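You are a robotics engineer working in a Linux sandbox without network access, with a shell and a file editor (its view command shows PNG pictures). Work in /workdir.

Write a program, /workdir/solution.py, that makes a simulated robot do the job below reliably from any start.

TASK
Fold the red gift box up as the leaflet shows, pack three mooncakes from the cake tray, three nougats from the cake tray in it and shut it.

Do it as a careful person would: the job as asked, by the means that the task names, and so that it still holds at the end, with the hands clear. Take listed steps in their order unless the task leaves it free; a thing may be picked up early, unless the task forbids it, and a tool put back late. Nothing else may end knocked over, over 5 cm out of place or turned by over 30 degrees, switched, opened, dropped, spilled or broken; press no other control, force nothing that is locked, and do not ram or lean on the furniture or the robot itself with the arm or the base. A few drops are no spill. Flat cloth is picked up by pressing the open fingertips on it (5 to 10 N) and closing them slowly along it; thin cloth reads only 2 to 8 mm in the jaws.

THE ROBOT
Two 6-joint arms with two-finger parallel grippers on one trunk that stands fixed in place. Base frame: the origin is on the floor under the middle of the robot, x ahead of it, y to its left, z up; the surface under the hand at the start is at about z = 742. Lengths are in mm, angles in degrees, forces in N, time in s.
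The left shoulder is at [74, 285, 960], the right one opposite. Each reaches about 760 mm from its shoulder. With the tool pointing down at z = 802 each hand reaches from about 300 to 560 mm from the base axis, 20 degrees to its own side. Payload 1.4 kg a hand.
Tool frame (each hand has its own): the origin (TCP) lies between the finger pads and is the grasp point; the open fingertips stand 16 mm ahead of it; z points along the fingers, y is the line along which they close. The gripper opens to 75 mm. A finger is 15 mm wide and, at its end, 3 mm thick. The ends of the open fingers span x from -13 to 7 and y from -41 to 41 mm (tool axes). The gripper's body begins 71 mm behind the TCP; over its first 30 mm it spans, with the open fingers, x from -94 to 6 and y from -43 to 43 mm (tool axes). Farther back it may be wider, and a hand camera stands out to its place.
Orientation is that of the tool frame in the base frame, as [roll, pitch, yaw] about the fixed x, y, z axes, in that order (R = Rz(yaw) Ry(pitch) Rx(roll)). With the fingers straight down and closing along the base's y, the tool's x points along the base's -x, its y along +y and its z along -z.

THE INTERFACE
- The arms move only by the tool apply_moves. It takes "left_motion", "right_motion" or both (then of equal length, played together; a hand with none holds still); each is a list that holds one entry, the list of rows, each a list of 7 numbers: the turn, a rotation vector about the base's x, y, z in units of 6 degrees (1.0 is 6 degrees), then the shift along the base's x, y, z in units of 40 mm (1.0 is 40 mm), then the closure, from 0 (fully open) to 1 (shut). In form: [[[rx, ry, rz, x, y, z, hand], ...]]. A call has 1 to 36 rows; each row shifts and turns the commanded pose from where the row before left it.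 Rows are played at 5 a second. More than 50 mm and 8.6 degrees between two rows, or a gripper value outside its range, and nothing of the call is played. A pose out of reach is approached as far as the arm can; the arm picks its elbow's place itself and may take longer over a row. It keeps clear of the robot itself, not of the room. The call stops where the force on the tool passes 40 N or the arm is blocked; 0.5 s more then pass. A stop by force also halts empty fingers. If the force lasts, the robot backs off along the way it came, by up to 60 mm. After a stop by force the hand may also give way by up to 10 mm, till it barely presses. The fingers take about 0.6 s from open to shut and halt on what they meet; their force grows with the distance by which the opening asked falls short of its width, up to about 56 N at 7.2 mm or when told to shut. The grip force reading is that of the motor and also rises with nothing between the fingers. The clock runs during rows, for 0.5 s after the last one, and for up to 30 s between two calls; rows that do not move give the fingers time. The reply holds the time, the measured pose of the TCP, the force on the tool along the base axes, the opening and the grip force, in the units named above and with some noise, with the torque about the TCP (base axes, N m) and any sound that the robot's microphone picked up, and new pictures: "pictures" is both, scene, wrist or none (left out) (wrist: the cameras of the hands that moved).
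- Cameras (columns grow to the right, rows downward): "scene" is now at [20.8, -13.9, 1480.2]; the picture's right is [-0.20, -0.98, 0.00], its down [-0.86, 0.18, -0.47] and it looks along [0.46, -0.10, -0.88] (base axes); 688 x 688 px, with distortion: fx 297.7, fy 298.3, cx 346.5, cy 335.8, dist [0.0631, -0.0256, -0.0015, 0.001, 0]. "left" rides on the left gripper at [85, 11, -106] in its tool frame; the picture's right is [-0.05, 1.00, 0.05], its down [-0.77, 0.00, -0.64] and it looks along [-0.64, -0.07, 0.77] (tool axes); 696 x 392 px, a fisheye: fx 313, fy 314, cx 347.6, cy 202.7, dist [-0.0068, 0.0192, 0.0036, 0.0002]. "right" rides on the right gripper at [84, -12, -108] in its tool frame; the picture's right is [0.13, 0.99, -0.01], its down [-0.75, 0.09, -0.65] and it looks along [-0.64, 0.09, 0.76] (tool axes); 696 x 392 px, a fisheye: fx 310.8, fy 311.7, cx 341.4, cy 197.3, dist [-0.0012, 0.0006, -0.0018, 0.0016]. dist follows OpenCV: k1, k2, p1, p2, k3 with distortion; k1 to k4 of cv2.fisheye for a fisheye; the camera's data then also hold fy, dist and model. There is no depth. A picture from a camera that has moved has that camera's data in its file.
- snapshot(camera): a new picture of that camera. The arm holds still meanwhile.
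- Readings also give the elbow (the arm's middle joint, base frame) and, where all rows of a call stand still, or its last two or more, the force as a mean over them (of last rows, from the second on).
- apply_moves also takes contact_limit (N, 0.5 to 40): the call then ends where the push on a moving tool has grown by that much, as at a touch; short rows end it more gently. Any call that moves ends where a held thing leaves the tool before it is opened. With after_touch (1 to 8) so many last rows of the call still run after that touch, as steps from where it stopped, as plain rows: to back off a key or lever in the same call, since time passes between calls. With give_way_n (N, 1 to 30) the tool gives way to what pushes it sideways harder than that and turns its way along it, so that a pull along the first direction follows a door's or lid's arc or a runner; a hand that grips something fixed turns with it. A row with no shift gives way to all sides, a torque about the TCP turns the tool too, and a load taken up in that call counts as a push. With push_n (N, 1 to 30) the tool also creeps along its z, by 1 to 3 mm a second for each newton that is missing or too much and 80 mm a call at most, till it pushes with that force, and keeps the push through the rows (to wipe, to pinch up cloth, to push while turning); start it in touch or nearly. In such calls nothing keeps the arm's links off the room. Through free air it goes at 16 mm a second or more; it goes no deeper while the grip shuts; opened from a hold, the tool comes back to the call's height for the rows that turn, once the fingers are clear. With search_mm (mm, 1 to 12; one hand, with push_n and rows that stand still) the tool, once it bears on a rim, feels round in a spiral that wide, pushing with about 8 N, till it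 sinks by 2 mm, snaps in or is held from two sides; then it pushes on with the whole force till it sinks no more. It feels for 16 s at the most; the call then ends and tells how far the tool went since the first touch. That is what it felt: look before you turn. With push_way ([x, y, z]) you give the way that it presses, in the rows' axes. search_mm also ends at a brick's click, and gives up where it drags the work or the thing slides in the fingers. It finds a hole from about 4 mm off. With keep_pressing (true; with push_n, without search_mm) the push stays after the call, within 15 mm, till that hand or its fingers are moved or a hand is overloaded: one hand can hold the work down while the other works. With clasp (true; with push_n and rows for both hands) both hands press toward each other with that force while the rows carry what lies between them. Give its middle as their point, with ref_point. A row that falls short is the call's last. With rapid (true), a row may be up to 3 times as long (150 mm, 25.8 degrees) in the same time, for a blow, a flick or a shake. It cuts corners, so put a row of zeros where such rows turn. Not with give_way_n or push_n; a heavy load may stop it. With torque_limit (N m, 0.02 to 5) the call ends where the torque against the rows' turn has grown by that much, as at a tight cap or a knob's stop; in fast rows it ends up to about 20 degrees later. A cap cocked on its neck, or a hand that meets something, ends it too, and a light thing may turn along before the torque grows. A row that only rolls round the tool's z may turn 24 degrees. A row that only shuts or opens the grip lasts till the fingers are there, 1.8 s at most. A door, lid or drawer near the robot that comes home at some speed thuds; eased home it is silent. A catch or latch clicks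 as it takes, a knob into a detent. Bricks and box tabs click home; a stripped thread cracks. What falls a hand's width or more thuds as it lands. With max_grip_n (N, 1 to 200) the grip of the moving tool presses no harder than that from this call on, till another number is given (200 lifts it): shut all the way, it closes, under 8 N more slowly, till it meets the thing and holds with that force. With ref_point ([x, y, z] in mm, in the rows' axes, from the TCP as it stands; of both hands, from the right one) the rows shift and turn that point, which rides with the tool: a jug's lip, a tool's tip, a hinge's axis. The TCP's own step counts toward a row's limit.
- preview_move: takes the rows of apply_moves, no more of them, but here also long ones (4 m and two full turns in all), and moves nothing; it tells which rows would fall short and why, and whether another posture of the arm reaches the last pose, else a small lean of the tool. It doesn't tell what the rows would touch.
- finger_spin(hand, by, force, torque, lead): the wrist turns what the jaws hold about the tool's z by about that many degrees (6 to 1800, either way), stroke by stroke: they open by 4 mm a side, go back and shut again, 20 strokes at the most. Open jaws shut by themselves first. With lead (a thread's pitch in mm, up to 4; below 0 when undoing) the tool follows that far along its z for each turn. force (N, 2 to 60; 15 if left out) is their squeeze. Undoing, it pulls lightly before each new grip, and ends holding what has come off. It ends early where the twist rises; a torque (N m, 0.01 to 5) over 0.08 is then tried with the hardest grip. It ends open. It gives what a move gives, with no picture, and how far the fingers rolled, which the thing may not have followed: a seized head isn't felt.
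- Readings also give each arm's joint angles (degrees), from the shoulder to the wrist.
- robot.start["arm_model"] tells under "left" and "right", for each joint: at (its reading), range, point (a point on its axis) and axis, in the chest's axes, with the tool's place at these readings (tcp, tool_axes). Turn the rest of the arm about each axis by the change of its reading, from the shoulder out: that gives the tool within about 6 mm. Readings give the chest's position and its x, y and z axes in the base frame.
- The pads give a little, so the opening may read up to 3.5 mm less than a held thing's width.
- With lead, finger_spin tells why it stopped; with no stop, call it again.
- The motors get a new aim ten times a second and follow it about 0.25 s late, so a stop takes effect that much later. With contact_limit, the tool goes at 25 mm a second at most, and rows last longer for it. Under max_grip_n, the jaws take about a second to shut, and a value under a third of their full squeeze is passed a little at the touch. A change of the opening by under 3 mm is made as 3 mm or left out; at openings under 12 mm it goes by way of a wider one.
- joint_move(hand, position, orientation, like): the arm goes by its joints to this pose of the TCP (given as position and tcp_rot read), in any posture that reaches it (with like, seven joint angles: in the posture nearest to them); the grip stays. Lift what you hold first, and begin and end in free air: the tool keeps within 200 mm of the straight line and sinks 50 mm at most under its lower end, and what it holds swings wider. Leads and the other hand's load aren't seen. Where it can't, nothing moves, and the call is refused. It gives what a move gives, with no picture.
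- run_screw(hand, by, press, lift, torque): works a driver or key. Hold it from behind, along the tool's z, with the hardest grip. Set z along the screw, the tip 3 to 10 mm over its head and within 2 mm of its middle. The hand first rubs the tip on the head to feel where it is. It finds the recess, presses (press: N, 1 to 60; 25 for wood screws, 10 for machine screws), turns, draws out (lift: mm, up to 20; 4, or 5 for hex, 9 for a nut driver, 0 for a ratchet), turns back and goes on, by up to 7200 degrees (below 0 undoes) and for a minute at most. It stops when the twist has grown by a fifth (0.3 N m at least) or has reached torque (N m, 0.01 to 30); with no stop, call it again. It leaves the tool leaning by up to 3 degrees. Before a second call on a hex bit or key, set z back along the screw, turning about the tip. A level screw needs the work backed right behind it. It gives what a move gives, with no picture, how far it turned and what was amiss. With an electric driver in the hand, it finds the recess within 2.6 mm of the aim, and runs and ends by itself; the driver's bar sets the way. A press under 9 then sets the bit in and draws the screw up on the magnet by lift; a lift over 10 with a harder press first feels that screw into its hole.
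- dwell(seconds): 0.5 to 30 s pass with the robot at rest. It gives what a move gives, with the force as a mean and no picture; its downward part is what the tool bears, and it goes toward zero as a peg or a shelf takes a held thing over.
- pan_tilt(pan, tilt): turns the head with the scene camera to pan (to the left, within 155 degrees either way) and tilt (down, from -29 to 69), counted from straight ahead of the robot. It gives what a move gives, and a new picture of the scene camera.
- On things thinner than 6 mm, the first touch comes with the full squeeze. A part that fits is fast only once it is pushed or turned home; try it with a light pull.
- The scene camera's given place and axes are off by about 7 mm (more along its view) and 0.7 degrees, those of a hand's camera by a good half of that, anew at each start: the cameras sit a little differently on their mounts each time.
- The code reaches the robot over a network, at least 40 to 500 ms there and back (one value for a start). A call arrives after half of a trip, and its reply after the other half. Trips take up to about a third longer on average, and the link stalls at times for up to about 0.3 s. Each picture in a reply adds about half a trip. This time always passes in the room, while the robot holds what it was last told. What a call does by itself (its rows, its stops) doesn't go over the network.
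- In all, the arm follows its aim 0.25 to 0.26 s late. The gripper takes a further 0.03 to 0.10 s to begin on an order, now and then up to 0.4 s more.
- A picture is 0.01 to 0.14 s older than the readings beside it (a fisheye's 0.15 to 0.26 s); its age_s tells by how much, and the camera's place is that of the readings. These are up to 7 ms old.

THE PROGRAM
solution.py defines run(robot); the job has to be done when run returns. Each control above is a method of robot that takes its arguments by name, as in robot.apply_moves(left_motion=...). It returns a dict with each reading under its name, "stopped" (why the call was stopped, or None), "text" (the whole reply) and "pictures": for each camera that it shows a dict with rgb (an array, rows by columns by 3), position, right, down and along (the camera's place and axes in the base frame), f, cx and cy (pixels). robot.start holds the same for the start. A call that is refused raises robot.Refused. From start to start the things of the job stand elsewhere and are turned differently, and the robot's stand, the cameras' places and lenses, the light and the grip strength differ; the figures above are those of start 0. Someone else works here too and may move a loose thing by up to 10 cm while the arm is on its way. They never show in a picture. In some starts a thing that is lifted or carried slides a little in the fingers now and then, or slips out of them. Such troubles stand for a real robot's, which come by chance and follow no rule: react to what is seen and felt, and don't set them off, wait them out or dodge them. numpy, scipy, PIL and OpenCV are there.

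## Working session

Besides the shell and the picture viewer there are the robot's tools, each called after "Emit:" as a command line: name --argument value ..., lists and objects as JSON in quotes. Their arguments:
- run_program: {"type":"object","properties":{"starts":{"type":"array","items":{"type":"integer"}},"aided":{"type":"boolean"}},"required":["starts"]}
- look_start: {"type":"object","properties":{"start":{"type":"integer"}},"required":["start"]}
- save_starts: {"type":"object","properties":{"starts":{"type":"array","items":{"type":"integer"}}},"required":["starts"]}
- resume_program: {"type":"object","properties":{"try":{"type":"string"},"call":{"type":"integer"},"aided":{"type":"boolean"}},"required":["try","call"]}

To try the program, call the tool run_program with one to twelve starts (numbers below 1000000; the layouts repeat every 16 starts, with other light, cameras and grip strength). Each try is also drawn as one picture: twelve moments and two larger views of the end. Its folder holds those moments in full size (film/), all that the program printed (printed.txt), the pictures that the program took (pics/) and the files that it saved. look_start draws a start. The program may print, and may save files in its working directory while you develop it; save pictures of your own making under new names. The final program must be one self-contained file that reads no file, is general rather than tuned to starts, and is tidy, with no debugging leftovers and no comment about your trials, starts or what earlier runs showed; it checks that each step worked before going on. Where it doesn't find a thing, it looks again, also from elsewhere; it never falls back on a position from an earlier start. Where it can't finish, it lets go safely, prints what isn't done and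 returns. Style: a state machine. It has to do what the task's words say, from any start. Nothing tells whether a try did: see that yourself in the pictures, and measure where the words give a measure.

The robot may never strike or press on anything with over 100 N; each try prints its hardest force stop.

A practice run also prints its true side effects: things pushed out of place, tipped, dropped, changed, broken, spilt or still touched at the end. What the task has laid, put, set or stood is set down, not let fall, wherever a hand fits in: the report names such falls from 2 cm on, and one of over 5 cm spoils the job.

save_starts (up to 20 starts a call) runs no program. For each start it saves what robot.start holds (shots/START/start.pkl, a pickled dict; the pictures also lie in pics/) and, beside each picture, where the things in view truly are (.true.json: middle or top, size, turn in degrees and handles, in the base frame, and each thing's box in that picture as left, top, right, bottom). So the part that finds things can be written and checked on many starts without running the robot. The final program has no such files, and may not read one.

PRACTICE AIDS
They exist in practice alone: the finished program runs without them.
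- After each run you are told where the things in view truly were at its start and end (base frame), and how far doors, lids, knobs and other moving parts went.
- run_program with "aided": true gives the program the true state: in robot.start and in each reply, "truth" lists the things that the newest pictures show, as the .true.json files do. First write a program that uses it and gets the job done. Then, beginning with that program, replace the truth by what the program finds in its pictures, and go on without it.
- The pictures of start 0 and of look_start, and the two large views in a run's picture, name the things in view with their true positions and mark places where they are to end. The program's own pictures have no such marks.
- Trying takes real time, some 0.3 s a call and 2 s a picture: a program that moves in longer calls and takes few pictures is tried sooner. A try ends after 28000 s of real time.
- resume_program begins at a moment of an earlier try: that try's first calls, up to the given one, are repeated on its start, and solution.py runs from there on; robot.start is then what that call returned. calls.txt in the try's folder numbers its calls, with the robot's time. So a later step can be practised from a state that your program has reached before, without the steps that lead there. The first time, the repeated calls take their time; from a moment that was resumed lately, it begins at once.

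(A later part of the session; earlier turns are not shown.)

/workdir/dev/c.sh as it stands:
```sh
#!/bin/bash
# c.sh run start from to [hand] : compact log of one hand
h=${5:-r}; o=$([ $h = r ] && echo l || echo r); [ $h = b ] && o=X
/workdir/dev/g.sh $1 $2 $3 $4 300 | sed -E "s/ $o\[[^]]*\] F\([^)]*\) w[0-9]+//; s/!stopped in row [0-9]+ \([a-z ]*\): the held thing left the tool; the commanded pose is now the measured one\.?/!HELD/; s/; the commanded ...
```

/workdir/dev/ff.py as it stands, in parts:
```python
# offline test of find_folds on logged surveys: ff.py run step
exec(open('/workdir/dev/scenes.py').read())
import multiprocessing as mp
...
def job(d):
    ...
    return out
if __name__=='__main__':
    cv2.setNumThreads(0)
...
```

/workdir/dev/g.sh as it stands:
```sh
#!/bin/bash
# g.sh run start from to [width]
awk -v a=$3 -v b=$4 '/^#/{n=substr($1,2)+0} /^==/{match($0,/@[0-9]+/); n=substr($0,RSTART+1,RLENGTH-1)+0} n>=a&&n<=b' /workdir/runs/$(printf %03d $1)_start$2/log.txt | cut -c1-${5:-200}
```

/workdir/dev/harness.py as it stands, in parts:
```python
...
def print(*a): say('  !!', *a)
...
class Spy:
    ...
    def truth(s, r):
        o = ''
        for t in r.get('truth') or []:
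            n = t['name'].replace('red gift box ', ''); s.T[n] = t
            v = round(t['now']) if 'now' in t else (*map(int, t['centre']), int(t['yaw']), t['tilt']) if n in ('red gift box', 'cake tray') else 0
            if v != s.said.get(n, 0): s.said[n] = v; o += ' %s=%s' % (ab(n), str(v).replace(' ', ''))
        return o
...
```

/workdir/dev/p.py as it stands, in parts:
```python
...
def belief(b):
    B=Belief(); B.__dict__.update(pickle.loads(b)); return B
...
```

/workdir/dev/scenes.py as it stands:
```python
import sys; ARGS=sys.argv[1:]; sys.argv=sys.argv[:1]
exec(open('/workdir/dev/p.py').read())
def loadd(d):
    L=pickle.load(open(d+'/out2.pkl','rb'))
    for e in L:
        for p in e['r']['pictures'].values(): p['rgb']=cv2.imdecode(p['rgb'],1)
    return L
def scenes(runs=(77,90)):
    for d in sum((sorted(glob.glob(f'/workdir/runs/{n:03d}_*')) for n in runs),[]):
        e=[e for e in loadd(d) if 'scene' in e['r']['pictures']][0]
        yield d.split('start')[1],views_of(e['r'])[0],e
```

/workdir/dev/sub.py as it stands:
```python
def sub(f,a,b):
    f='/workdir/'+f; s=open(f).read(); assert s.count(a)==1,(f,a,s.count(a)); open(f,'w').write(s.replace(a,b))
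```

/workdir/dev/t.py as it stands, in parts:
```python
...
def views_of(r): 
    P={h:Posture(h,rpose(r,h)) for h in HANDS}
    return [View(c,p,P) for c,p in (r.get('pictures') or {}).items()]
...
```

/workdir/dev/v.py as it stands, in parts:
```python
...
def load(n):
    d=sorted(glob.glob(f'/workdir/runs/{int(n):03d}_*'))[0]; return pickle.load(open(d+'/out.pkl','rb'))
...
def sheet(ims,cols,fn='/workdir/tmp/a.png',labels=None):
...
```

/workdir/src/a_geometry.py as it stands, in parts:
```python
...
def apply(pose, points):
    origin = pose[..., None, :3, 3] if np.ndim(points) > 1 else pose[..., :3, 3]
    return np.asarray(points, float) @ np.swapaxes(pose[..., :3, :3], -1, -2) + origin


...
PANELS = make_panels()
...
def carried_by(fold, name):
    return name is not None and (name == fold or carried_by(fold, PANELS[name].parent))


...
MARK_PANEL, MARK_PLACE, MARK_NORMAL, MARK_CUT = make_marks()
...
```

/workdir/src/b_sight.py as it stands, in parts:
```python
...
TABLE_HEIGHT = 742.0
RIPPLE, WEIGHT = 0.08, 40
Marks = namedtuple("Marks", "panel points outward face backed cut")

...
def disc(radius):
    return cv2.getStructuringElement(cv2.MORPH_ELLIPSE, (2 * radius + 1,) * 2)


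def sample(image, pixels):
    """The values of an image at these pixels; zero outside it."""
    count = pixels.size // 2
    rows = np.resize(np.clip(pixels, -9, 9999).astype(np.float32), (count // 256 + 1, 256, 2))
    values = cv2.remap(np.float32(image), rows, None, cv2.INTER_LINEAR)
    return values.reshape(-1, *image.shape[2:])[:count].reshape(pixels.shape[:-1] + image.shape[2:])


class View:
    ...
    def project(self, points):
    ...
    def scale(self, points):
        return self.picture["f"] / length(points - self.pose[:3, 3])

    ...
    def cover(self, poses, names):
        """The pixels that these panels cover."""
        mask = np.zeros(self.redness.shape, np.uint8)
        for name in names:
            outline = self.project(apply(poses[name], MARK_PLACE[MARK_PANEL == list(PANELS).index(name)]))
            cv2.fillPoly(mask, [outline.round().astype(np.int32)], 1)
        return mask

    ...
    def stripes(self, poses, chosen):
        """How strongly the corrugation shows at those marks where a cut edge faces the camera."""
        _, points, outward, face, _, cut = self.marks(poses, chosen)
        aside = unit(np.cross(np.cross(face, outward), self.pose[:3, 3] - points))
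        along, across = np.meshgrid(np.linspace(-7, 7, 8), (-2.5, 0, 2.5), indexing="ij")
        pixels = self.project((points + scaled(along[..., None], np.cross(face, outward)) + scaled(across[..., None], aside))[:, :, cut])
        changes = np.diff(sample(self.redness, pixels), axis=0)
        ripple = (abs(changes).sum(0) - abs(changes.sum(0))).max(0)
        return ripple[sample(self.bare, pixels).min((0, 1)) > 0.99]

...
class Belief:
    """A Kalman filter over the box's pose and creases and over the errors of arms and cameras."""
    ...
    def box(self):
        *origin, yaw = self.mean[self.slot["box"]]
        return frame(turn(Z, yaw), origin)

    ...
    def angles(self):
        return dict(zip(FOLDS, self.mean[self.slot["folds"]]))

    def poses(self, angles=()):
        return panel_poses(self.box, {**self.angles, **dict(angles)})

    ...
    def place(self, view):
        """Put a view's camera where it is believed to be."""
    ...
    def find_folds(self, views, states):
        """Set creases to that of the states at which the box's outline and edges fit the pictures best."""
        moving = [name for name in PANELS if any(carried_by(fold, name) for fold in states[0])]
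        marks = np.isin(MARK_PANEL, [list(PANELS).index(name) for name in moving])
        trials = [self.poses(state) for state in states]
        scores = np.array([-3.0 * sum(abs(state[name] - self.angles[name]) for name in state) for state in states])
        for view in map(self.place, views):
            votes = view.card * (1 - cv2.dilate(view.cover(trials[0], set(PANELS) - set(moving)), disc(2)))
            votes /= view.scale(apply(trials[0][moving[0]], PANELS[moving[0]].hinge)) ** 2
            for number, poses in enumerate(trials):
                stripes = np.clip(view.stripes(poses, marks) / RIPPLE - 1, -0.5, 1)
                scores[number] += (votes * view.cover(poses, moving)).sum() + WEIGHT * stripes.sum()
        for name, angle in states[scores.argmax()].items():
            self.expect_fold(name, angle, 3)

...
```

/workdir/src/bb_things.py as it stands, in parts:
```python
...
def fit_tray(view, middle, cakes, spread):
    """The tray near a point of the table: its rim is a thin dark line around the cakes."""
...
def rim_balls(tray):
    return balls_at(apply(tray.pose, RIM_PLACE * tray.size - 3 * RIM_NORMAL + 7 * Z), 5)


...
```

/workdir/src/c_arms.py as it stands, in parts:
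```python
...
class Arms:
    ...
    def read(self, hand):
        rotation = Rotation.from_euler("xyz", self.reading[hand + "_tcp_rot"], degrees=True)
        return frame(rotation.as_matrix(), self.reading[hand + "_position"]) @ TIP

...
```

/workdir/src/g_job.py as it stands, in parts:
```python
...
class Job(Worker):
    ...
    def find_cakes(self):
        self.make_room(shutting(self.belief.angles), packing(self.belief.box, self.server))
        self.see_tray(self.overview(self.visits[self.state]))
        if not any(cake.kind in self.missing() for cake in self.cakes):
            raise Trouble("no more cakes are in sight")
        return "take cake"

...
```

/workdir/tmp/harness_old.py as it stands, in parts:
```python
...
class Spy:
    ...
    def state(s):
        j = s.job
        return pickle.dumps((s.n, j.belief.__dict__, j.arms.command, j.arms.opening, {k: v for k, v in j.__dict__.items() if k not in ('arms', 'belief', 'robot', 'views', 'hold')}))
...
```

```bash
cd /workdir && cat > tmp/q.py <<'E'
import sys; sys.argv=['x','91','1']; __name__='x'
exec(open('/workdir/dev/ff.py').read())
__name__='__main__'
EV=[]
def find_folds(self, views, states):
    moving = [name for name in PANELS if any(carried_by(fold, name) for fold in states[0])]
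    marks = np.isin(MARK_PANEL, [list(PANELS).index(name) for name in moving])
    trials = [self.poses(state) for state in states]
    prior = np.array([sum(abs(state[name] - self.angles[name]) for name in state) for state in states]); A=[];S=[]
    for view in map(self.place, views):
        votes = view.card * (1 - cv2.dilate(view.cover(trials[0], set(PANELS) - set(moving)), disc(2)))
        votes /= view.scale(apply(trials[0][moving[0]], PANELS[moving[0]].hinge)) ** 2
        soft=cv2.dilate(view.card,disc(2)); v2=np.where(votes>0,votes,votes*(soft<0))
        C=[view.cover(poses, moving)>0 for poses in trials]
        A.append([[votes[c].sum(),v2[c].sum()] for c in C]); S.append([view.stripes(poses, marks) for poses in trials])
    EV.append((states,prior,np.array(A),S))
Belief.find_folds=find_folds
def job2(d):
    EV.clear(); return list(zip(job(d),EV))
cv2.setNumThreads(0)
pickle.dump(sum(mp.Pool(2).map(job2,sorted(glob.glob('/workdir/runs/091_*'))),[]),open('/workdir/tmp/ev.pkl','wb'))
E
time python tmp/q.py; cat > tmp/q2.py <<'E'
import pickle,numpy as np,itertools
R=pickle.load(open('/workdir/tmp/ev.pkl','rb')); out=[]
for soft,rip,lo,hi,w in itertools.product((0,1),(.03,.04,.055),(-.5,-1),(1,2),(40,100,250)):
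    bad=[]
    for (s,n,k,T,_),(states,prior,A,S) in R:
        sc=-3*prior+A[:,:,soft].sum(0)+w*np.array([[np.clip(x/rip-1,lo,hi).sum() for x in v] for v in S]).sum(0); b=states[sc.argmax()]
        if abs(b[k]-T[0])>12 or k=='front wall' and abs(b['wall top']+b['inner wall']-T[1])>20: bad.append('%s@%d%s:%.0f>%.0f'%(s,n,''.join(x[0] for x in k.split()),T[0],b[k]))
    out.append((len(bad),soft,rip,lo,hi,w,bad))
out.sort(key=lambda o:o[0]); print(len(R),[o[:6] for o in out[:8]]); print(*out[0][6])
E
python tmp/q2.py
```

```text
744 [(32, 0, 0.04, -1, 1, 40), (34, 0, 0.04, -0.5, 1, 40), (34, 1, 0.04, -1, 1, 40), (36, 1, 0.04, -1, 1, 100), (37, 0, 0.04, -1, 1, 100), (37, 0, 0.04, -1, 2, 40), (37, 0, 0.055, -1, 2, 40), (38, 0, 0.055, -1, 1, 100)]
0@164lfe:-1>75 1@146lfe:-0>84 12@319lfe:87>63 12@319rfe:87>66 12@369lfe:86>69 12@369rfe:86>66 12@425lfe:87>33 12@425rfe:87>36 12@474lfe:86>63 12@474rfe:87>63 15@360lfe:88>63 15@360rfe:86>111 15@583lbe:84>27 15@583lfe:90>126 15@583rfe:73>99 15@583fw:13>50 2@349rbe:95>78 2@423rbe:94>129 3@185rbe:96>114 3@422fw:90>90 3@467fw:90>90 3@512fw:90>90 3@557fw:90>90 5@182lfe:-1>102 6@121lbe:-1>30 6@121lfe:-1>87 6@525lfe:83>60 6@624fw:21>26 7@364lfe:86>105 8@119lbe:-1>39 8@119lfe:-1>57 8@174lfe:-1>81
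real	3m48.452s
user	6m39.968s
sys	0m4.600s
```

```bash
cd /workdir && python - <<'E'
exec(open('dev/sub.py').read())
f='src/b_sight.py'
sub(f,"RIPPLE, WEIGHT = 0.08, 40\n","")
sub(f,"""                stripes = np.clip(view.stripes(poses, marks) / RIPPLE - 1, -0.5, 1)
                scores[number] += (votes * view.cover(poses, moving)).sum() + WEIGHT * stripes.sum()
""","""                scores[number] += (votes * view.cover(poses, moving)).sum() + 40 * view.stripes(poses, marks)
""")
sub(f,'"""How strongly the corrugation shows at those marks where a cut edge faces the camera."""','"""The votes of those marks at which a cut edge should show its corrugation."""')
sub(f,"return ripple[sample(self.bare, pixels).min((0, 1)) > 0.99]","return np.minimum(ripple / 0.04 - 1, 1) @ sample(self.bare, pixels).min((0, 1))")
E
cat > dev/tv.py <<'E'
# tray/cake fits on logged pictures: tv.py run start:call ...
exec(open('/workdir/dev/scenes.py').read())
ims=[];lab=[]
for a in ARGS[1:]:
    k,n=map(int,a.split(':')); e=[e for e in loadd('/workdir/runs/%03d_start%d'%(int(ARGS[0]),k)) if e['n']==n][0]
    B=belief(e['B']); v=B.place(views_of(e['r'])[0]); lv=B.box[2,3]-1.5; t=e['T']['cake tray']
    C=find_cakes(v,lv+4); T=fit_tray(v,np.r_[t['centre'][:2],lv],C,40); im=v.picture['rgb'].copy()
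    for p in v.project(rim_balls(T)[:,:3]): cv2.circle(im,p.astype(int).tolist(),2,(0,0,255),-1)
    for c in C: cv2.putText(im,'%s%.1f'%(c.kind[0],c.match),v.project(c.foot).astype(int).tolist(),0,.5,(255,0,255),1)
    ims.append(cv2.resize(im[:392,:688],None,fx=.7,fy=.7,interpolation=cv2.INTER_AREA)); lab.append('%s %.2f'%(a,T.match))
sheet(ims,min(3,len(ims)),labels=lab)
E
python dev/tv.py 91 6:32 2:34 12:34 9:32 4:34 7:34
```

```text
Traceback (most recent call last):
  File "/workdir/dev/tv.py", line 6, in <module>
    B=belief(e['B']); v=B.place(views_of(e['r'])[0]); lv=B.box[2,3]-1.5; t=e['T']['cake tray']
  File "<string>", line 9, in belief
TypeError: a bytes-like object is required, not 'NoneType'
```

```bash
cd /workdir && sed -i "s/if e\['n'\]==n\]\[0\]/if e['n']<=n and e['B']][-1]/" dev/tv.py && python dev/tv.py 91 6:32 2:34 12:34 9:33 4:34 7:34
```

```text
(no output)
```

View /workdir/tmp/a.png

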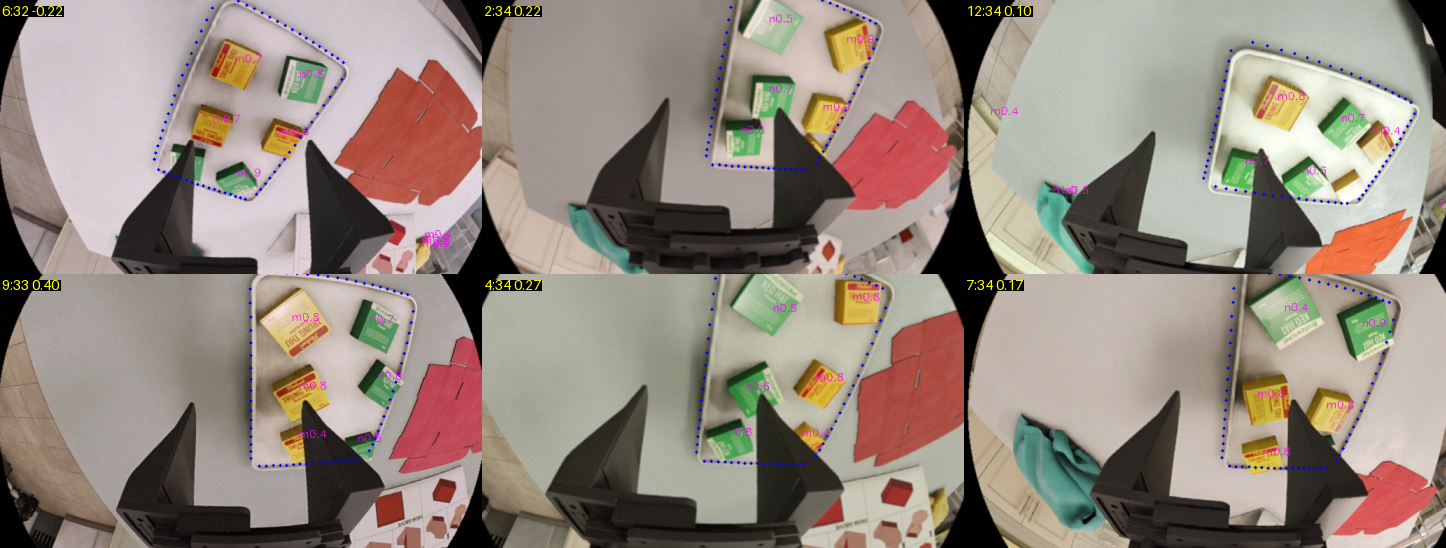

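```bash
cd /workdir && cat > dev/sl.py <<'E'
import sys,glob,re
for d in sorted(glob.glob(f'/workdir/runs/{int(sys.argv[1]):03d}_*'),key=lambda d:int(d.split('start')[1])):
    o=[];cur=None;t=None
    for l in open(d+'/log.txt'):
        m=re.match(r'   (?:sv|cal) \S+ \((\S+?)\)',l)
        if m:
            new=[int(x) for x in m[1].split(',')]
            if t: o.append('%s%d,%d,%d:%d,%d,%d'%(w,*[a-b for a,b in zip(t,cur)],*[a-b for a,b in zip(new,t)]))
            cur=new;t=None
        if l.startswith('   slide'): t=[int(x) for x in l.split()[1][1:-1].split(',')]; w=''
        if l.startswith('   ways'): w=''.join(x[0] for x in l.split()[1:])
    print(d.split('start')[1],*o[:7])
E
python dev/sl.py 91; dev/c.sh 91 3 209 224 b | cut -c1-140
```

```text
0 l-5,-54,0:2,7,-1 l-69,-57,0:8,8,0 l73,143,0:-24,-55,0
1 l-1,-242,0:-1,30,0
2 l-69,-28,0:8,4,0 l33,-11,0:-8,3,0 l-32,-3,0:3,1,1 l37,-1,0:-8,-1,-1 l-32,1,0:5,0,1 l35,0,0:-6,-1,-1 l-34,1,0:7,0,1
3 l14,-185,0:-3,22,-1 l-40,-14,0:3,2,1 lr-1,-51,-35:5,8,11 lr-5,-8,-11:4,2,5 l-24,28,0:4,-5,0 l21,-69,0:-23,87,0 l23,-87,0:4,13,2
4
5 l44,-255,0:-7,25,-1 l-78,-28,0:13,1,1
6 l34,-52,0:-4,15,0 l-36,-14,0:7,4,0 lr-28,-16,-17:15,3,7 lr5,-93,8:-2,13,0 l2,-13,0:0,4,0 l29,-75,0:-1,8,-1
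7 l-72,-130,0:27,54,6 lr-93,2,-37:40,-10,13 l-20,70,0:5,-12,0
8 l88,-297,0:-36,101,-1 l36,-101,0:-6,16,-2 l10,-16,0:-2,3,-1 l22,-68,0:2,11,1
9 lr-84,-33,10:15,11,-3 l-15,-11,0:4,3,1 l-5,-4,0:-1,1,0
12 l-115,-151,0:33,53,2 l88,96,0:-18,-25,0 l-96,-93,0:15,7,1
15 l-105,-22,0:21,5,0 l61,-21,0:-5,3,0
#209 l[60 249 70] F(1 -0 1) w0 r[-0 -56 71] F(0 0 0) w0
   ways l(60,250)0 r(0,-55)14
#212 l[60 250 5] F(-0 -0 0) w0 r[-0 -55 4] F(-6 -6 2) w0
#213 l[61 249 2] F(1 0 -1) w0 r[-3 -54 0] F(-2 -2 1) w0
#214 l[61 249 1] F(-3 -0 3) w0 r[-3 -55 0] F(-0 -0 4) w0
#215 l[61 249 0] F(-0 0 3) w0 r[-3 -55 0] F(-4 -4 5) w0
#216 l[61 249 -0] F(-3 1 8) w0 r[-3 -55 -0] F(-4 -3 7) w0
#217 l[162 129 0] F(-10 1 9) w0 r[-59 -86 -0] F(4 7 9) w0 B(436,31,9)
#218 l[162 129 0] F(1 1 10) w0 r[-59 -86 -0] F(4 6 8) w0
#219 l[161 129 19] F(1 0 -1) w0 r[-60 -86 18] F(3 3 -3) w0
#220 l[-88 158 159] F(2 -0 0) w75 r[-90 -161 157] F(3 2 1) w75
   sv 0.99 (445,38,11)e(9,7,2,2)
   slide (440,30,-0)
#224 l[0 248 71] F(-1 -1 1) w0 r[0 -0 71] F(2 2 -0) w0
   ways l(0,250)0 r(0,0)0
```

```bash
cd /workdir && wc -l src/*.py && cat src/a_geometry.py
```

```text
  328 src/a_geometry.py
  312 src/b_sight.py
  131 src/bb_things.py
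  149 src/c_arms.py
   67 src/d_plan.py
  252 src/e_ways.py
  290 src/f_worker.py
  353 src/g_job.py
 1882 total
"""Fold a flat gift box as its leaflet shows, pack the cakes in it and shut it.

Lengths are in mm, angles in degrees and forces in N. Poses are 4 x 4 matrices;
the pose of a hand is that of the point midway between its fingertips.
Most of the geometry also takes stacks of poses, points or angles.
"""
import re
from collections import Counter, namedtuple
from functools import partial, reduce
from itertools import islice, product

import cv2
import numpy as np
from scipy.optimize import least_squares
from scipy.spatial.distance import cdist
from scipy.spatial.transform import Rotation


class Trouble(Exception):
    """A step did not go as planned."""


# ---------------------------------------------------------------- geometry

X, Y, Z = np.eye(3)
NOTHING = np.zeros((0, 4))


def dot(vectors, others):
    return (vectors * others).sum(-1)


def length(vectors):
    return np.linalg.norm(vectors, axis=-1)


def scaled(factors, vectors):
    return np.asarray(factors, float)[..., None] * vectors


def unit(vectors):
    return scaled(1 / np.maximum(length(vectors), 1e-9), vectors)


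def heading(degrees):
    return scaled(np.cos(np.radians(degrees)), X) + scaled(np.sin(np.radians(degrees)), Y)


def bearing(vectors):
    return np.degrees(np.arctan2(vectors[..., 1], vectors[..., 0]))


def wrapped(degrees, period=360):
    return (degrees + period / 2) % period - period / 2


def turn(axis, degrees):
    vectors = scaled(degrees, axis)
    return Rotation.from_rotvec(vectors.reshape(-1, 3), degrees=True).as_matrix().reshape(*vectors.shape, 3)


def frame(rotation=np.eye(3), origin=(0, 0, 0)):
    pose = np.tile(np.eye(4), (*np.broadcast_shapes(rotation.shape[:-2], np.shape(origin)[:-1]), 1, 1))
    pose[..., :3, :3], pose[..., :3, 3] = rotation, origin
    return pose


def about(point, axis, degrees):
    return frame(turn(axis, degrees), point) @ frame(origin=-point)


def shifted(pose, shift):
    return frame(origin=shift) @ pose


def apply(pose, points):
    origin = pose[..., None, :3, 3] if np.ndim(points) > 1 else pose[..., :3, 3]
    return np.asarray(points, float) @ np.swapaxes(pose[..., :3, :3], -1, -2) + origin


def between(start, end):
    """The turn (a rotation vector) and the shift from one pose to another."""
    rotation = Rotation.from_matrix(end[:3, :3] @ start[:3, :3].T)
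    return rotation.as_rotvec(degrees=True), end[:3, 3] - start[:3, 3]


def blend(start, end, shares):
    """The poses at these shares of the way from one pose to another."""
    spin, shift = between(start, end)
    return frame(turn(spin, shares) @ start[:3, :3], start[:3, 3] + scaled(shares, shift))


def balls_at(points, radius):
    return np.concatenate([points, np.broadcast_to(radius, points.shape[:-1])[..., None]], -1)


def gap(balls, others):
    """The room between two sets of balls (x, y, z, radius)."""
    distances = cdist(balls[..., :3].reshape(-1, 3), others[:, :3]) - others[:, 3]
    return (distances.min(1, initial=999).reshape(balls.shape[:-1]) - balls[..., 3]).min(-1)


def climb(score, start, spread, count=400, rounds=9):
    """The numbers near `start` that score best, and their score: the best of each round seed the next."""
    random, spread = np.random.default_rng(0), np.asarray(spread, float)
    trials = start + spread * random.uniform(-1, 1, (3 * count, len(start)))
    for number in range(rounds):
        scores = score(trials)
        best = trials[np.argsort(-scores)[:count // 16]]
        steps = spread * 0.25 * 0.65 ** number * random.normal(size=(count, len(start)))
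        trials = np.r_[best, np.clip(random.choice(best, count) + steps, start - spread, start + spread)]
    return best[0], scores.max()


# ---------------------------------------------------------------- the arms

HANDS = {"left": 1, "right": -1}
FOOT = {hand: np.array([60.0, 300 * side, 960]) for hand, side in HANDS.items()}
DECK_FRONT, DECK_TOP = 150, 895
TIP = frame(origin=(2, 0, 16))
OPEN = 75.0
JOINT_RANGE = np.array([[-148, 173], [-88, 118], [14, 175], [-88, 88], [2, 178], [-118, 118]])
JOINT_STIFFNESS = np.array([310, 310, 310, 9.4, 9.4, 9.4]) * 1000 * np.pi / 180  # N mm per degree


def other(hand):
    return "right" if hand == "left" else "left"


def attitude(yaw, pitch=0, roll=0):
    """Fingers down with the camera trailing behind `yaw`; pitch points them ahead, roll to the left."""
    return turn(Z, yaw) @ turn(Y, -pitch) @ turn(X, roll) @ np.diag([-1.0, 1, -1])


def azimuth(hand, point):
    return bearing(point - FOOT[hand])


def hand_balls(pose, opening):
    """Balls that cover the fingers from their tips on (8), then the hand and its camera (8)."""
    jaw = np.array([(0, 2, -8), (-10, 2, -28), (-12, 6, -55), (-45, 6, -65), (-12, 0, -95), (-76, 0, -95)])
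    jaw = jaw + scaled(np.maximum(np.asarray(opening)[..., None] / 2, [0, 0, 0, 0, 40, 40]), Y)
    jaws = apply(pose, np.repeat(jaw, 2, -2) * np.tile([(1, 1, 1), (1, -1, 1)], (6, 1)))
    body = apply(pose, [(-46, 0, -120), (-46, 0, -150), (25, 0, -135), (85, 0, -128)])
    return balls_at(np.concatenate([jaws, body], -2), [*np.repeat([8, 14, 18, 18, 24, 24], 2), 33, 33, 16, 26])


class Posture:
    """The joints of an arm that put its fingertips at a pose."""

    def __init__(self, hand, pose):
        side, foot, back, fingers = HANDS[hand], FOOT[hand], pose[..., :3, 0], pose[..., :3, 2]
        wrist = apply(pose, (-46, 0, -182.5))
        aim = azimuth(hand, wrist)
        out, across = heading(aim), heading(aim + 90)
        link = unit(fingers - scaled(dot(fingers, across), across))
        shoulder, knuckle = foot + 20 * out, wrist - 74 * link
        span = knuckle - shoulder
        stretch = (dot(span, span) - 264 ** 2 - 252.2 ** 2) / (2 * 264 * 252.2)
        bend = np.arccos(np.clip(stretch, -1, 1))
        lift = np.arctan2(dot(span, out), span @ Z) - np.arctan2(252.2 * np.sin(bend), 264 + 252.2 * np.cos(bend))
        elbow = shoulder + 264 * (scaled(np.sin(lift), out) + scaled(np.cos(lift), Z))
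        slope = np.arctan2(dot(link, out), link @ Z) % (2 * np.pi)
        swing = np.cross(across, link)
        spin = np.arctan2(dot(np.cross(swing, back), fingers), dot(swing, back))
        lift, bend, slope, lean, spin = np.degrees([lift, bend, slope, np.arcsin(dot(fingers, across)), spin])
        self.angles = np.stack([-side * aim, lift, bend + 13.8, slope - lift - bend - 13.8,
                                90 + side * lean, -side * spin], -1)
        self.margin = np.minimum(self.angles - JOINT_RANGE[:, 0], JOINT_RANGE[:, 1] - self.angles).min(-1)
        self.pose = pose
        self.points = np.array([foot + 0 * wrist, shoulder, elbow, knuckle, wrist, wrist])
        self.axes = np.array([Z + 0 * wrist, across, across, across, swing, fingers])

    def displacement(self, offsets):
        """The motion of the hand when each joint turns by its offset."""
        return reduce(np.matmul, about(self.points, self.axes, offsets))

    def torques(self, point, force):
        return dot(np.cross(point - self.points, force), self.axes)

    def led(self, force):
        """The pose to ask of the soft joints so that the fingertips push with a force."""
        return self.displacement((self.torques(self.pose[..., :3, 3], force).T / JOINT_STIFFNESS).T) @ self.pose

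    def weight(self):
        """The torque of the arm's own weight on each joint, in N m."""
        hand = self.torques(apply(self.pose, (-35, 0, -110)), -10 * Z)
        wrist = self.torques(self.points[3], -10 * Z) * [1, 1, 1, 0, 0, 0]
        elbow = self.torques(self.points[2], -12 * Z) * [1, 1, 0, 0, 0, 0]
        return (hand + wrist + elbow) / 1000

    def balls(self, opening):
        """Balls that cover the hand, the wrist, the forearm and the upper arm."""
        shoulder, elbow, knuckle, wrist = self.points[1:5]
        arm = np.stack([wrist - 66 * self.axes[4], wrist, (wrist + knuckle) / 2,
                        *np.linspace(knuckle, elbow + 40 * Z, 7), *np.linspace(elbow, shoulder, 7)[:5]], -2)
        radii = [39, 40, 46, 48, 42, 40, 42, 52, 62, 62] + [55] * 5
        return np.concatenate([hand_balls(self.pose, opening), balls_at(arm, radii)], -2)


def deck_gap(balls):
    """The room between an arm and the deck on which the arms stand."""
    beyond = np.maximum(balls[..., [0, 2]] - (DECK_FRONT, DECK_TOP), 0)
    return (length(beyond) - balls[..., 3]).min(-1)


# ---------------------------------------------------------------- the box

# The flat blank in the box frame: the origin is in the middle of the floor, x points to the
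# right side and y to the lid. The first two corners of an outline are the ends of its crease.
CARD = 3.0
Panel = namedtuple("Panel", "parent corners hinge outward")


def make_panels():
    outlines = {
        "floor": (None, [(-101.5, -86.5), (101.5, -86.5), (101.5, 86.7), (-101.5, 86.7)]),
        "front wall": ("floor", [(-103, -86.5), (103, -86.5), (103, -139.6), (-103, -139.6)]),
        "wall top": ("front wall", [(-100, -139.6), (100, -139.6), (100, -146.4), (-100, -146.4)]),
        "inner wall": ("wall top", [(-99, -146.4), (99, -146.4), (96.5, -196), (-96.5, -196)]),
        "back wall": ("floor", [(-103, 86.7), (103, 86.7), (103, 140), (-103, 140)]),
        "lid": ("back wall", [(-97, 140), (97, 140), (97, 303), (-97, 303)]),
        "lid flap": ("lid", [(-90, 303), (90, 303), (80, 347), (-80, 347)]),
    }
    ear = np.array([(104, 83.3), (152.5, 83.3), (152.5, 122.5), (142.5, 142.5), (104, 142.5)])
    wall = np.array([(101.5, -84), (101.5, 84), (154.5, 84), (154.5, -84)])
    wing = np.array([(97, 295.5), (97, 146.5), (112, 155), (126, 171), (141, 196), (141, 279)])
    for side, sign in (("left", -1), ("right", 1)):
        outlines[side + " side"] = ("floor", wall * (sign, 1))
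        outlines[side + " front ear"] = (side + " side", ear * (sign, -1))
        outlines[side + " back ear"] = (side + " side", ear * (sign, 1))
        outlines[side + " lid wing"] = ("lid", wing * (sign, 1))
    panels = {}
    for name, (parent, outline) in outlines.items():
        corners = np.c_[outline, np.zeros(len(outline))]
        hinge = corners[:2].mean(0)
        normal = unit(np.cross(corners[1] - corners[0], Z))
        panels[name] = Panel(parent, corners, hinge, normal * np.sign(normal @ (corners[2] - hinge)))
    return panels


PANELS = make_panels()
FOLDS = list(PANELS)[1:]


def panel_poses(box, angles):
    """For each panel, the pose that takes the flat blank to where that panel is."""
    poses = {"floor": box}
    for name in FOLDS:
        parent, _, hinge, outward = PANELS[name]
        poses[name] = poses[parent] @ about(hinge, np.cross(outward, Z), angles[name])
    return poses


def carried_by(fold, name):
    return name is not None and (name == fold or carried_by(fold, PANELS[name].parent))


def borders(corners):
    """The start, the end and the outward normal of each border of a convex outline."""
    ends = np.roll(corners, -1, 0)
    normals = unit(np.cross(ends - corners, Z))
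    return corners, ends, normals * np.sign(normals[0] @ (corners[0] - corners.mean(0)))


def make_marks():
    """Points along all borders: their panel, place and outward normal, and whether the card is cut there."""
    marks = []
    for index, (name, panel) in enumerate(PANELS.items()):
        creases = [other.hinge for key, other in PANELS.items() if name in (key, other.parent)]
        for start, end, normal in zip(*borders(panel.corners)):
            cut = all(abs((hinge - start) @ normal) > 1 for hinge in creases)
            for share in np.linspace(0, 1, int(length(end - start) / 5) + 2)[1:-1]:
                marks.append((index, start + share * (end - start), normal, cut))
    return [np.array(column) for column in zip(*marks)]


MARK_PANEL, MARK_PLACE, MARK_NORMAL, MARK_CUT = make_marks()
BORDERS = [borders(panel.corners) for panel in PANELS.values()]
CARRIES = np.array([[carried_by(fold, name) for fold in FOLDS] for name in PANELS])


def make_patches():
    """For each panel, points all over it."""
    rims = [MARK_PLACE[MARK_PANEL == index] for index in range(len(PANELS))]
    return [np.concatenate([rim.mean(0) + share * (rim[::step] - rim.mean(0)) for share, step in ((1, 3), (0.65, 9), (0.3, 20))])
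            for rim in rims]


PATCHES = make_patches()


def card_balls(poses):
    return balls_at(np.concatenate(list(map(apply, poses.values(), PATCHES))), CARD)


def standing(angles):
    """Small balls, in the box frame, all over those panels that stand up from the table."""
    balls = card_balls(panel_poses(np.eye(4), angles))
    return balls[balls[:, 2] > 10]


class Crease:
    """A crease in the box frame, with the ways in which its panel points and moves at each angle."""

    def __init__(self, angles, name):
        panel = PANELS[name]
        pose = panel_poses(np.eye(4), angles)[panel.parent]
        self.middle = apply(pose, panel.hinge)
        self.flat, self.normal = pose[:3, :3] @ panel.outward, pose[:3, 2]
        self.axis = np.cross(self.flat, self.normal)
        self.span = length(panel.corners[1] - panel.corners[0])
        depths = (panel.corners - panel.hinge) @ panel.outward
        self.depth = depths.max()
        rim = (apply(pose, panel.corners[depths > self.depth - 1]) - self.middle) @ self.axis
        self.places = np.linspace(rim.min() + 18, rim.max() - 18, 5)  # along the cut edge opposite

    def radial(self, angle):
        return turn(self.axis, angle) @ self.flat

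    def onward(self, angle):
        return self.radial(angle + 90)

    def push(self, angle, radius):
        """The force that bends the crease this far."""
        return self.onward(angle) * 0.014 * self.span * (11 + angle - 0.6 * max(angle - 35, 0)) / radius
```

```bash
cd /workdir && cat src/c_arms.py src/d_plan.py
```

```text
# ---------------------------------------------------------------- moving

Goal = namedtuple("Goal", "pose opening force", defaults=(None, np.zeros(3)))


def within_reach(hand, pose, margin=8):
    """The pose, with the fingers leaning outward and turning back as far as the joints need to keep a margin."""
    for _ in range(30):
        posture = Posture(hand, pose)
        _, _, elbow, wrist, _, spin = posture.angles
        if elbow > JOINT_RANGE[2, 0] + 2 * margin and wrist < JOINT_RANGE[3, 1] - margin:
            break
        pose = about(pose[:3, 3], posture.axes[1], -1.5) @ pose
    excess = spin - np.clip(spin, *JOINT_RANGE[5] + (margin, -margin))
    return pose @ frame(turn(Z, HANDS[hand] * excess))


def raised(goal, height):
    return goal._replace(pose=shifted(goal.pose, height * Z))


def placed(origin, goal):
    return Goal(origin @ goal.pose, goal.opening, origin[:3, :3] @ goal.force)


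class Arms:
    """Moves the hands to true poses, and leads the soft joints so that they give a wanted force."""

    def __init__(self, robot, belief):
        self.robot, self.belief, self.reading = robot, belief, robot.start
        self.command = {hand: self.read(hand) for hand in HANDS}
        self.opening = {hand: self.width(hand) for hand in HANDS}
        self.heard = ""

    def note(self, reading):
        self.reading = reading
        self.heard += "".join(re.findall(r"heard:.*", reading["text"]))

    def read(self, hand):
        rotation = Rotation.from_euler("xyz", self.reading[hand + "_tcp_rot"], degrees=True)
        return frame(rotation.as_matrix(), self.reading[hand + "_position"]) @ TIP

    def pose(self, hand):
        return self.belief.arm_error(hand, Posture(hand, self.read(hand))) @ self.read(hand)

    def tip(self, hand):
        return self.pose(hand)[:3, 3]

    def width(self, hand):
        return self.reading[hand + "_gripper_width"]

    def carries(self, hand):
        return self.opening[hand] < 1 and self.width(hand) > 15

    def force(self, hand):
        return np.array(self.reading[hand + "_contact_force"])

    def aim(self, hand, goal):
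        pose = goal.pose
        for _ in range(2):
            pose = np.linalg.inv(self.belief.arm_error(hand, Posture(hand, pose))) @ goal.pose
        return within_reach(hand, Posture(hand, pose).led(goal.force), 3)

    def move(self, step=40.0, settle=0, options=(), **paths):
        """Take hands through lists of goals, `step` mm a row; tell why that was stopped, if it was."""
        track = {hand: [(self.command[hand], self.opening[hand])] for hand in paths}
        for goals in zip(*paths.values()):
            legs = {hand: between(track[hand][-1][0], self.aim(hand, goal)) for hand, goal in zip(paths, goals)}
            count = int(max(max(length(spin) / 8, length(shift) / step) for spin, shift in legs.values())) + 1
            for (hand, (spin, shift)), goal in zip(legs.items(), goals):
                pose, opening = track[hand][-1]
                change = 0 if goal.opening is None else goal.opening - opening
                track[hand] += [(frame(turn(spin, share) @ pose[:3, :3], pose[:3, 3] + share * shift),
                                 opening + share * change) for share in np.arange(1, count + 1) / count]
        for points in track.values():
            points += points[-1:] * settle
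        for first in range(0, len(points) - 1, 36):
            parts = {hand: points[first:first + 37] for hand, points in track.items()}
            motions = {hand + "_motion": [list(map(self.row, part, part[1:]))] for hand, part in parts.items()}
            self.note(self.robot.apply_moves(**motions, **dict(options)))
            short = {hand: int(row) for hand, row in re.findall(r"(\w+) hand out of reach.*?row (\d+)", self.reading["text"])}
            for hand, part in parts.items():
                self.command[hand], self.opening[hand] = part[min(short.values(), default=-1) - (hand in short)]
            if self.reading["stopped"] and not short:
                self.command = {hand: self.read(hand) for hand in HANDS}
            if self.reading["stopped"] or short:
                raise Trouble(self.reading["stopped"] or "a hand fell short of its goal")

    @staticmethod
    def row(start, end):
        spin, shift = between(*(pose @ np.linalg.inv(TIP) for pose, _ in (start, end)))
        return np.r_[spin / 6, shift / 40, np.clip(1 - end[1] / OPEN, 0, 1)].tolist()

    def route(self, hand, goal, height):
        """Goals that take a hand up to a height, across, and down; it turns at the end that is on its own side."""
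        start, end = (within_reach(hand, shifted(pose, Z * max(height - pose[2, 3], 0)))
                      for pose in (self.pose(hand), goal.pose))
        yaws = [bearing(posture.axes[1]) - 90 + HANDS[hand] * posture.angles[5]
                for posture in (Posture(hand, start), Posture(hand, end))]
        lean, shift = between(*(frame(turn(Z, -yaw) @ pose[:3, :3], pose[:3, 3]) for yaw, pose in zip(yaws, (start, end))))
        goals = []
        for share in np.linspace(0, 1, 9):
            turned = np.clip(2 * share - (shift[1] * HANDS[hand] > 0), 0, 1)
            spin = turn(Z, np.interp(turned, (0, 1), yaws)) @ turn(lean, turned) @ turn(Z, -yaws[0])
            pose = within_reach(hand, frame(spin @ start[:3, :3], start[:3, 3] + share * shift))
            if 0 < share < 1:
                pose = shifted(pose, X * max(26 - deck_gap(Posture(hand, pose).balls(OPEN)), 0))
            goals.append(Goal(pose, np.interp(share, (0, 1), (self.opening[hand], goal.opening))))
        return goals + [goal]

    def travel(self, height, **goals):
        """Take hands over a height to their goals; one waits where it would come near the other."""
        self.belief.play.update(dict.fromkeys(goals, 0))
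        routes = {hand: [Goal(self.pose(hand), self.opening[hand])] for hand in HANDS}
        for hand, goal in goals.items():
            routes[hand] += self.route(hand, goal, height)
        left, right = ([Posture(hand, goal.pose).balls(goal.opening) for goal in routes[hand]] for hand in HANDS)
        timings = {(0, 0): (25, [])}
        for i, j in list(np.ndindex(len(left), len(right)))[1:]:
            room, steps = max((timings[key] for key in ((i - 1, j - 1), (i - 1, j), (i, j - 1)) if key in timings),
                              key=lambda timing: timing[0] - 0.5 * len(timing[1]))
            timings[i, j] = min(room, gap(left[i], right[j])), steps + [dict(left=i, right=j)]
        self.move(48, 1, **{hand: [routes[hand][step[hand]] for step in timings[i, j][1]] for hand in goals})
        for hand in goals:  # rows are relative, so in free air their sum is drawn toward the reading
            spin, shift = between(self.command[hand], self.read(hand))
            lost = length(spin) > 2.5 or length(shift) > 10
            self.command[hand] = self.read(hand) if lost else shifted(self.command[hand], 0.25 * shift)

    def touch(self, **goals):
        """Lower hands through their goals until they bear on something; tell how far above the goals that is."""
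        self.move(20, **{hand: [Goal(shifted(goal.pose, height * Z)) for height in (15, 8, 3)] for hand, goal in goals.items()})
        friction, heights = {hand: np.clip(self.force(hand)[2], 0, 6) for hand in goals}, {}
        for height in np.arange(1, -16, -1.5):
            self.move(**{hand: [Goal(shifted(goals[hand].pose, height * Z), None, -2 * Z)] for hand in goals.keys() - heights})
            for hand in goals.keys() - heights:
                if self.force(hand)[2] > friction[hand] + 4:
                    heights[hand] = self.tip(hand)[2] - goals[hand].pose[2, 3]
            if len(heights) == len(goals):
                return heights
        raise Trouble("the fingertips found nothing to bear on")

    def wait(self, seconds):
        self.note(self.robot.dwell(seconds=seconds))

    def view(self, camera):
        picture = self.robot.snapshot(camera=camera)["pictures"][camera]
        return View(camera, picture, {hand: Posture(hand, self.read(hand)) for hand in HANDS})



# ---------------------------------------------------------------- choosing how to work

Way = namedtuple("Way", "cost choice goals")
Work = namedtuple("Work", "strokes holds", defaults=(None,))
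Plan = namedtuple("Plan", "cost ways")
Room = namedtuple("Room", "table obstacles")


def shortage(room, least, ample):
    """The cost of having less than ample room."""
    return np.where(room < least, np.inf, np.maximum(ample - room, 0))


class Ways:
    """Ways for a hand to do something, each with equally many goals; at the first it keeps clear of obstacles."""

    def __init__(self, ways, obstacles=NOTHING, hands=tuple(HANDS)):
        self.ways, self.hands = list(ways), hands
        self.poses, self.openings, self.forces = (np.array([[goal[part] for goal in way.goals] for way in self.ways])
                                                  for part in range(3))
        room = gap(hand_balls(self.poses[:, 0], self.openings[:, 0]), obstacles)
        self.costs = [way.cost for way in self.ways] + shortage(room, 2, 15)

    def rate(self, hand, origin, room, bound):
        """The cost, the number and the swept balls of each way that costs an arm less than a bound, cheapest first."""
        numbers = np.flatnonzero(self.costs < bound)
        numbers = numbers[Posture(hand, origin @ self.poses[numbers]).margin.min(1) > 5]
        if not len(numbers):
            return []
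        posture, openings, forces = Posture(hand, origin @ self.poses[numbers]), self.openings[numbers], self.forces[numbers]
        led = Posture(hand, posture.led(forces @ origin[:3, :3].T))  # the robot also judges the pose that is asked of it
        balls = np.concatenate([posture.balls(openings), led.balls(openings)[:, :, 8:]], 2)
        near = room.obstacles[length(room.obstacles[:, :2] - balls[:, :, 0, :2].mean((0, 1))) < 330]
        inside = inset(room.table, balls[:, :, :2, :3]).min(2)
        footing = np.where((abs(inside + 35) < 15) & (openings > 0), 25, shortage(inside, 28, 45))  # not on the table's rim
        costs = (self.costs[numbers] + 1.5 * shortage(np.minimum(posture.margin, led.margin).min(1), 5, 18)
                 + 0.02 * (length(forces) * shortage(posture.angles[..., 2], 0, 60)).max(1)  # a stretched arm misreads forces
                 + np.where(self.poses[numbers, :, 2, 3] < 6, footing, 0).max(1)
                 + shortage(np.minimum(deck_gap(balls) - 16, gap(balls[:, :, :20], near)).min(1), 2, 15))
        return [(costs[index], numbers[index], balls[index, :, 8:].reshape(-1, 4))
                for index in np.argsort(costs) if costs[index] < bound]


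def plan(work, origin, room, bound=999):
    """The cheapest stroke of one hand and, where the work needs it, the way for the other hand to hold against it."""
    best = Plan(bound, {})
    for hand in work.strokes.hands:
        strokes = work.strokes.rate(hand, origin, room, best.cost)[:20]
        if strokes and not work.holds:
            best = Plan(strokes[0][0], {hand: work.strokes.ways[strokes[0][1]]})
        holds = strokes and work.holds and work.holds.rate(other(hand), origin, room, best.cost - strokes[0][0])
        if not holds:
            continue
        costs, numbers, balls = map(np.array, zip(*holds))
        for cost, number, swept in strokes:
            push = work.strokes.ways[number].goals[1]
            twist = abs(np.cross(push.pose[:3, 3] - work.holds.poses[numbers, 0, :3, 3], push.force)[:, 2])
            totals = cost + costs + 0.08 * shortage(-twist, -600, 0)
            rough = totals + shortage(gap(balls[:, 7:10], swept), 17, 42)  # by the camera and the wrist alone
            batch = np.argsort(rough)[:min((rough < best.cost).sum(), 80)]
            sums = totals[batch] + shortage(gap(balls[batch], swept), 17, 42)
            if sums.min(initial=np.inf) < best.cost:
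                hold = work.holds.ways[numbers[batch[sums.argmin()]]]
                best = Plan(sums.min(), {hand: work.strokes.ways[number], other(hand): hold})
    return best
```

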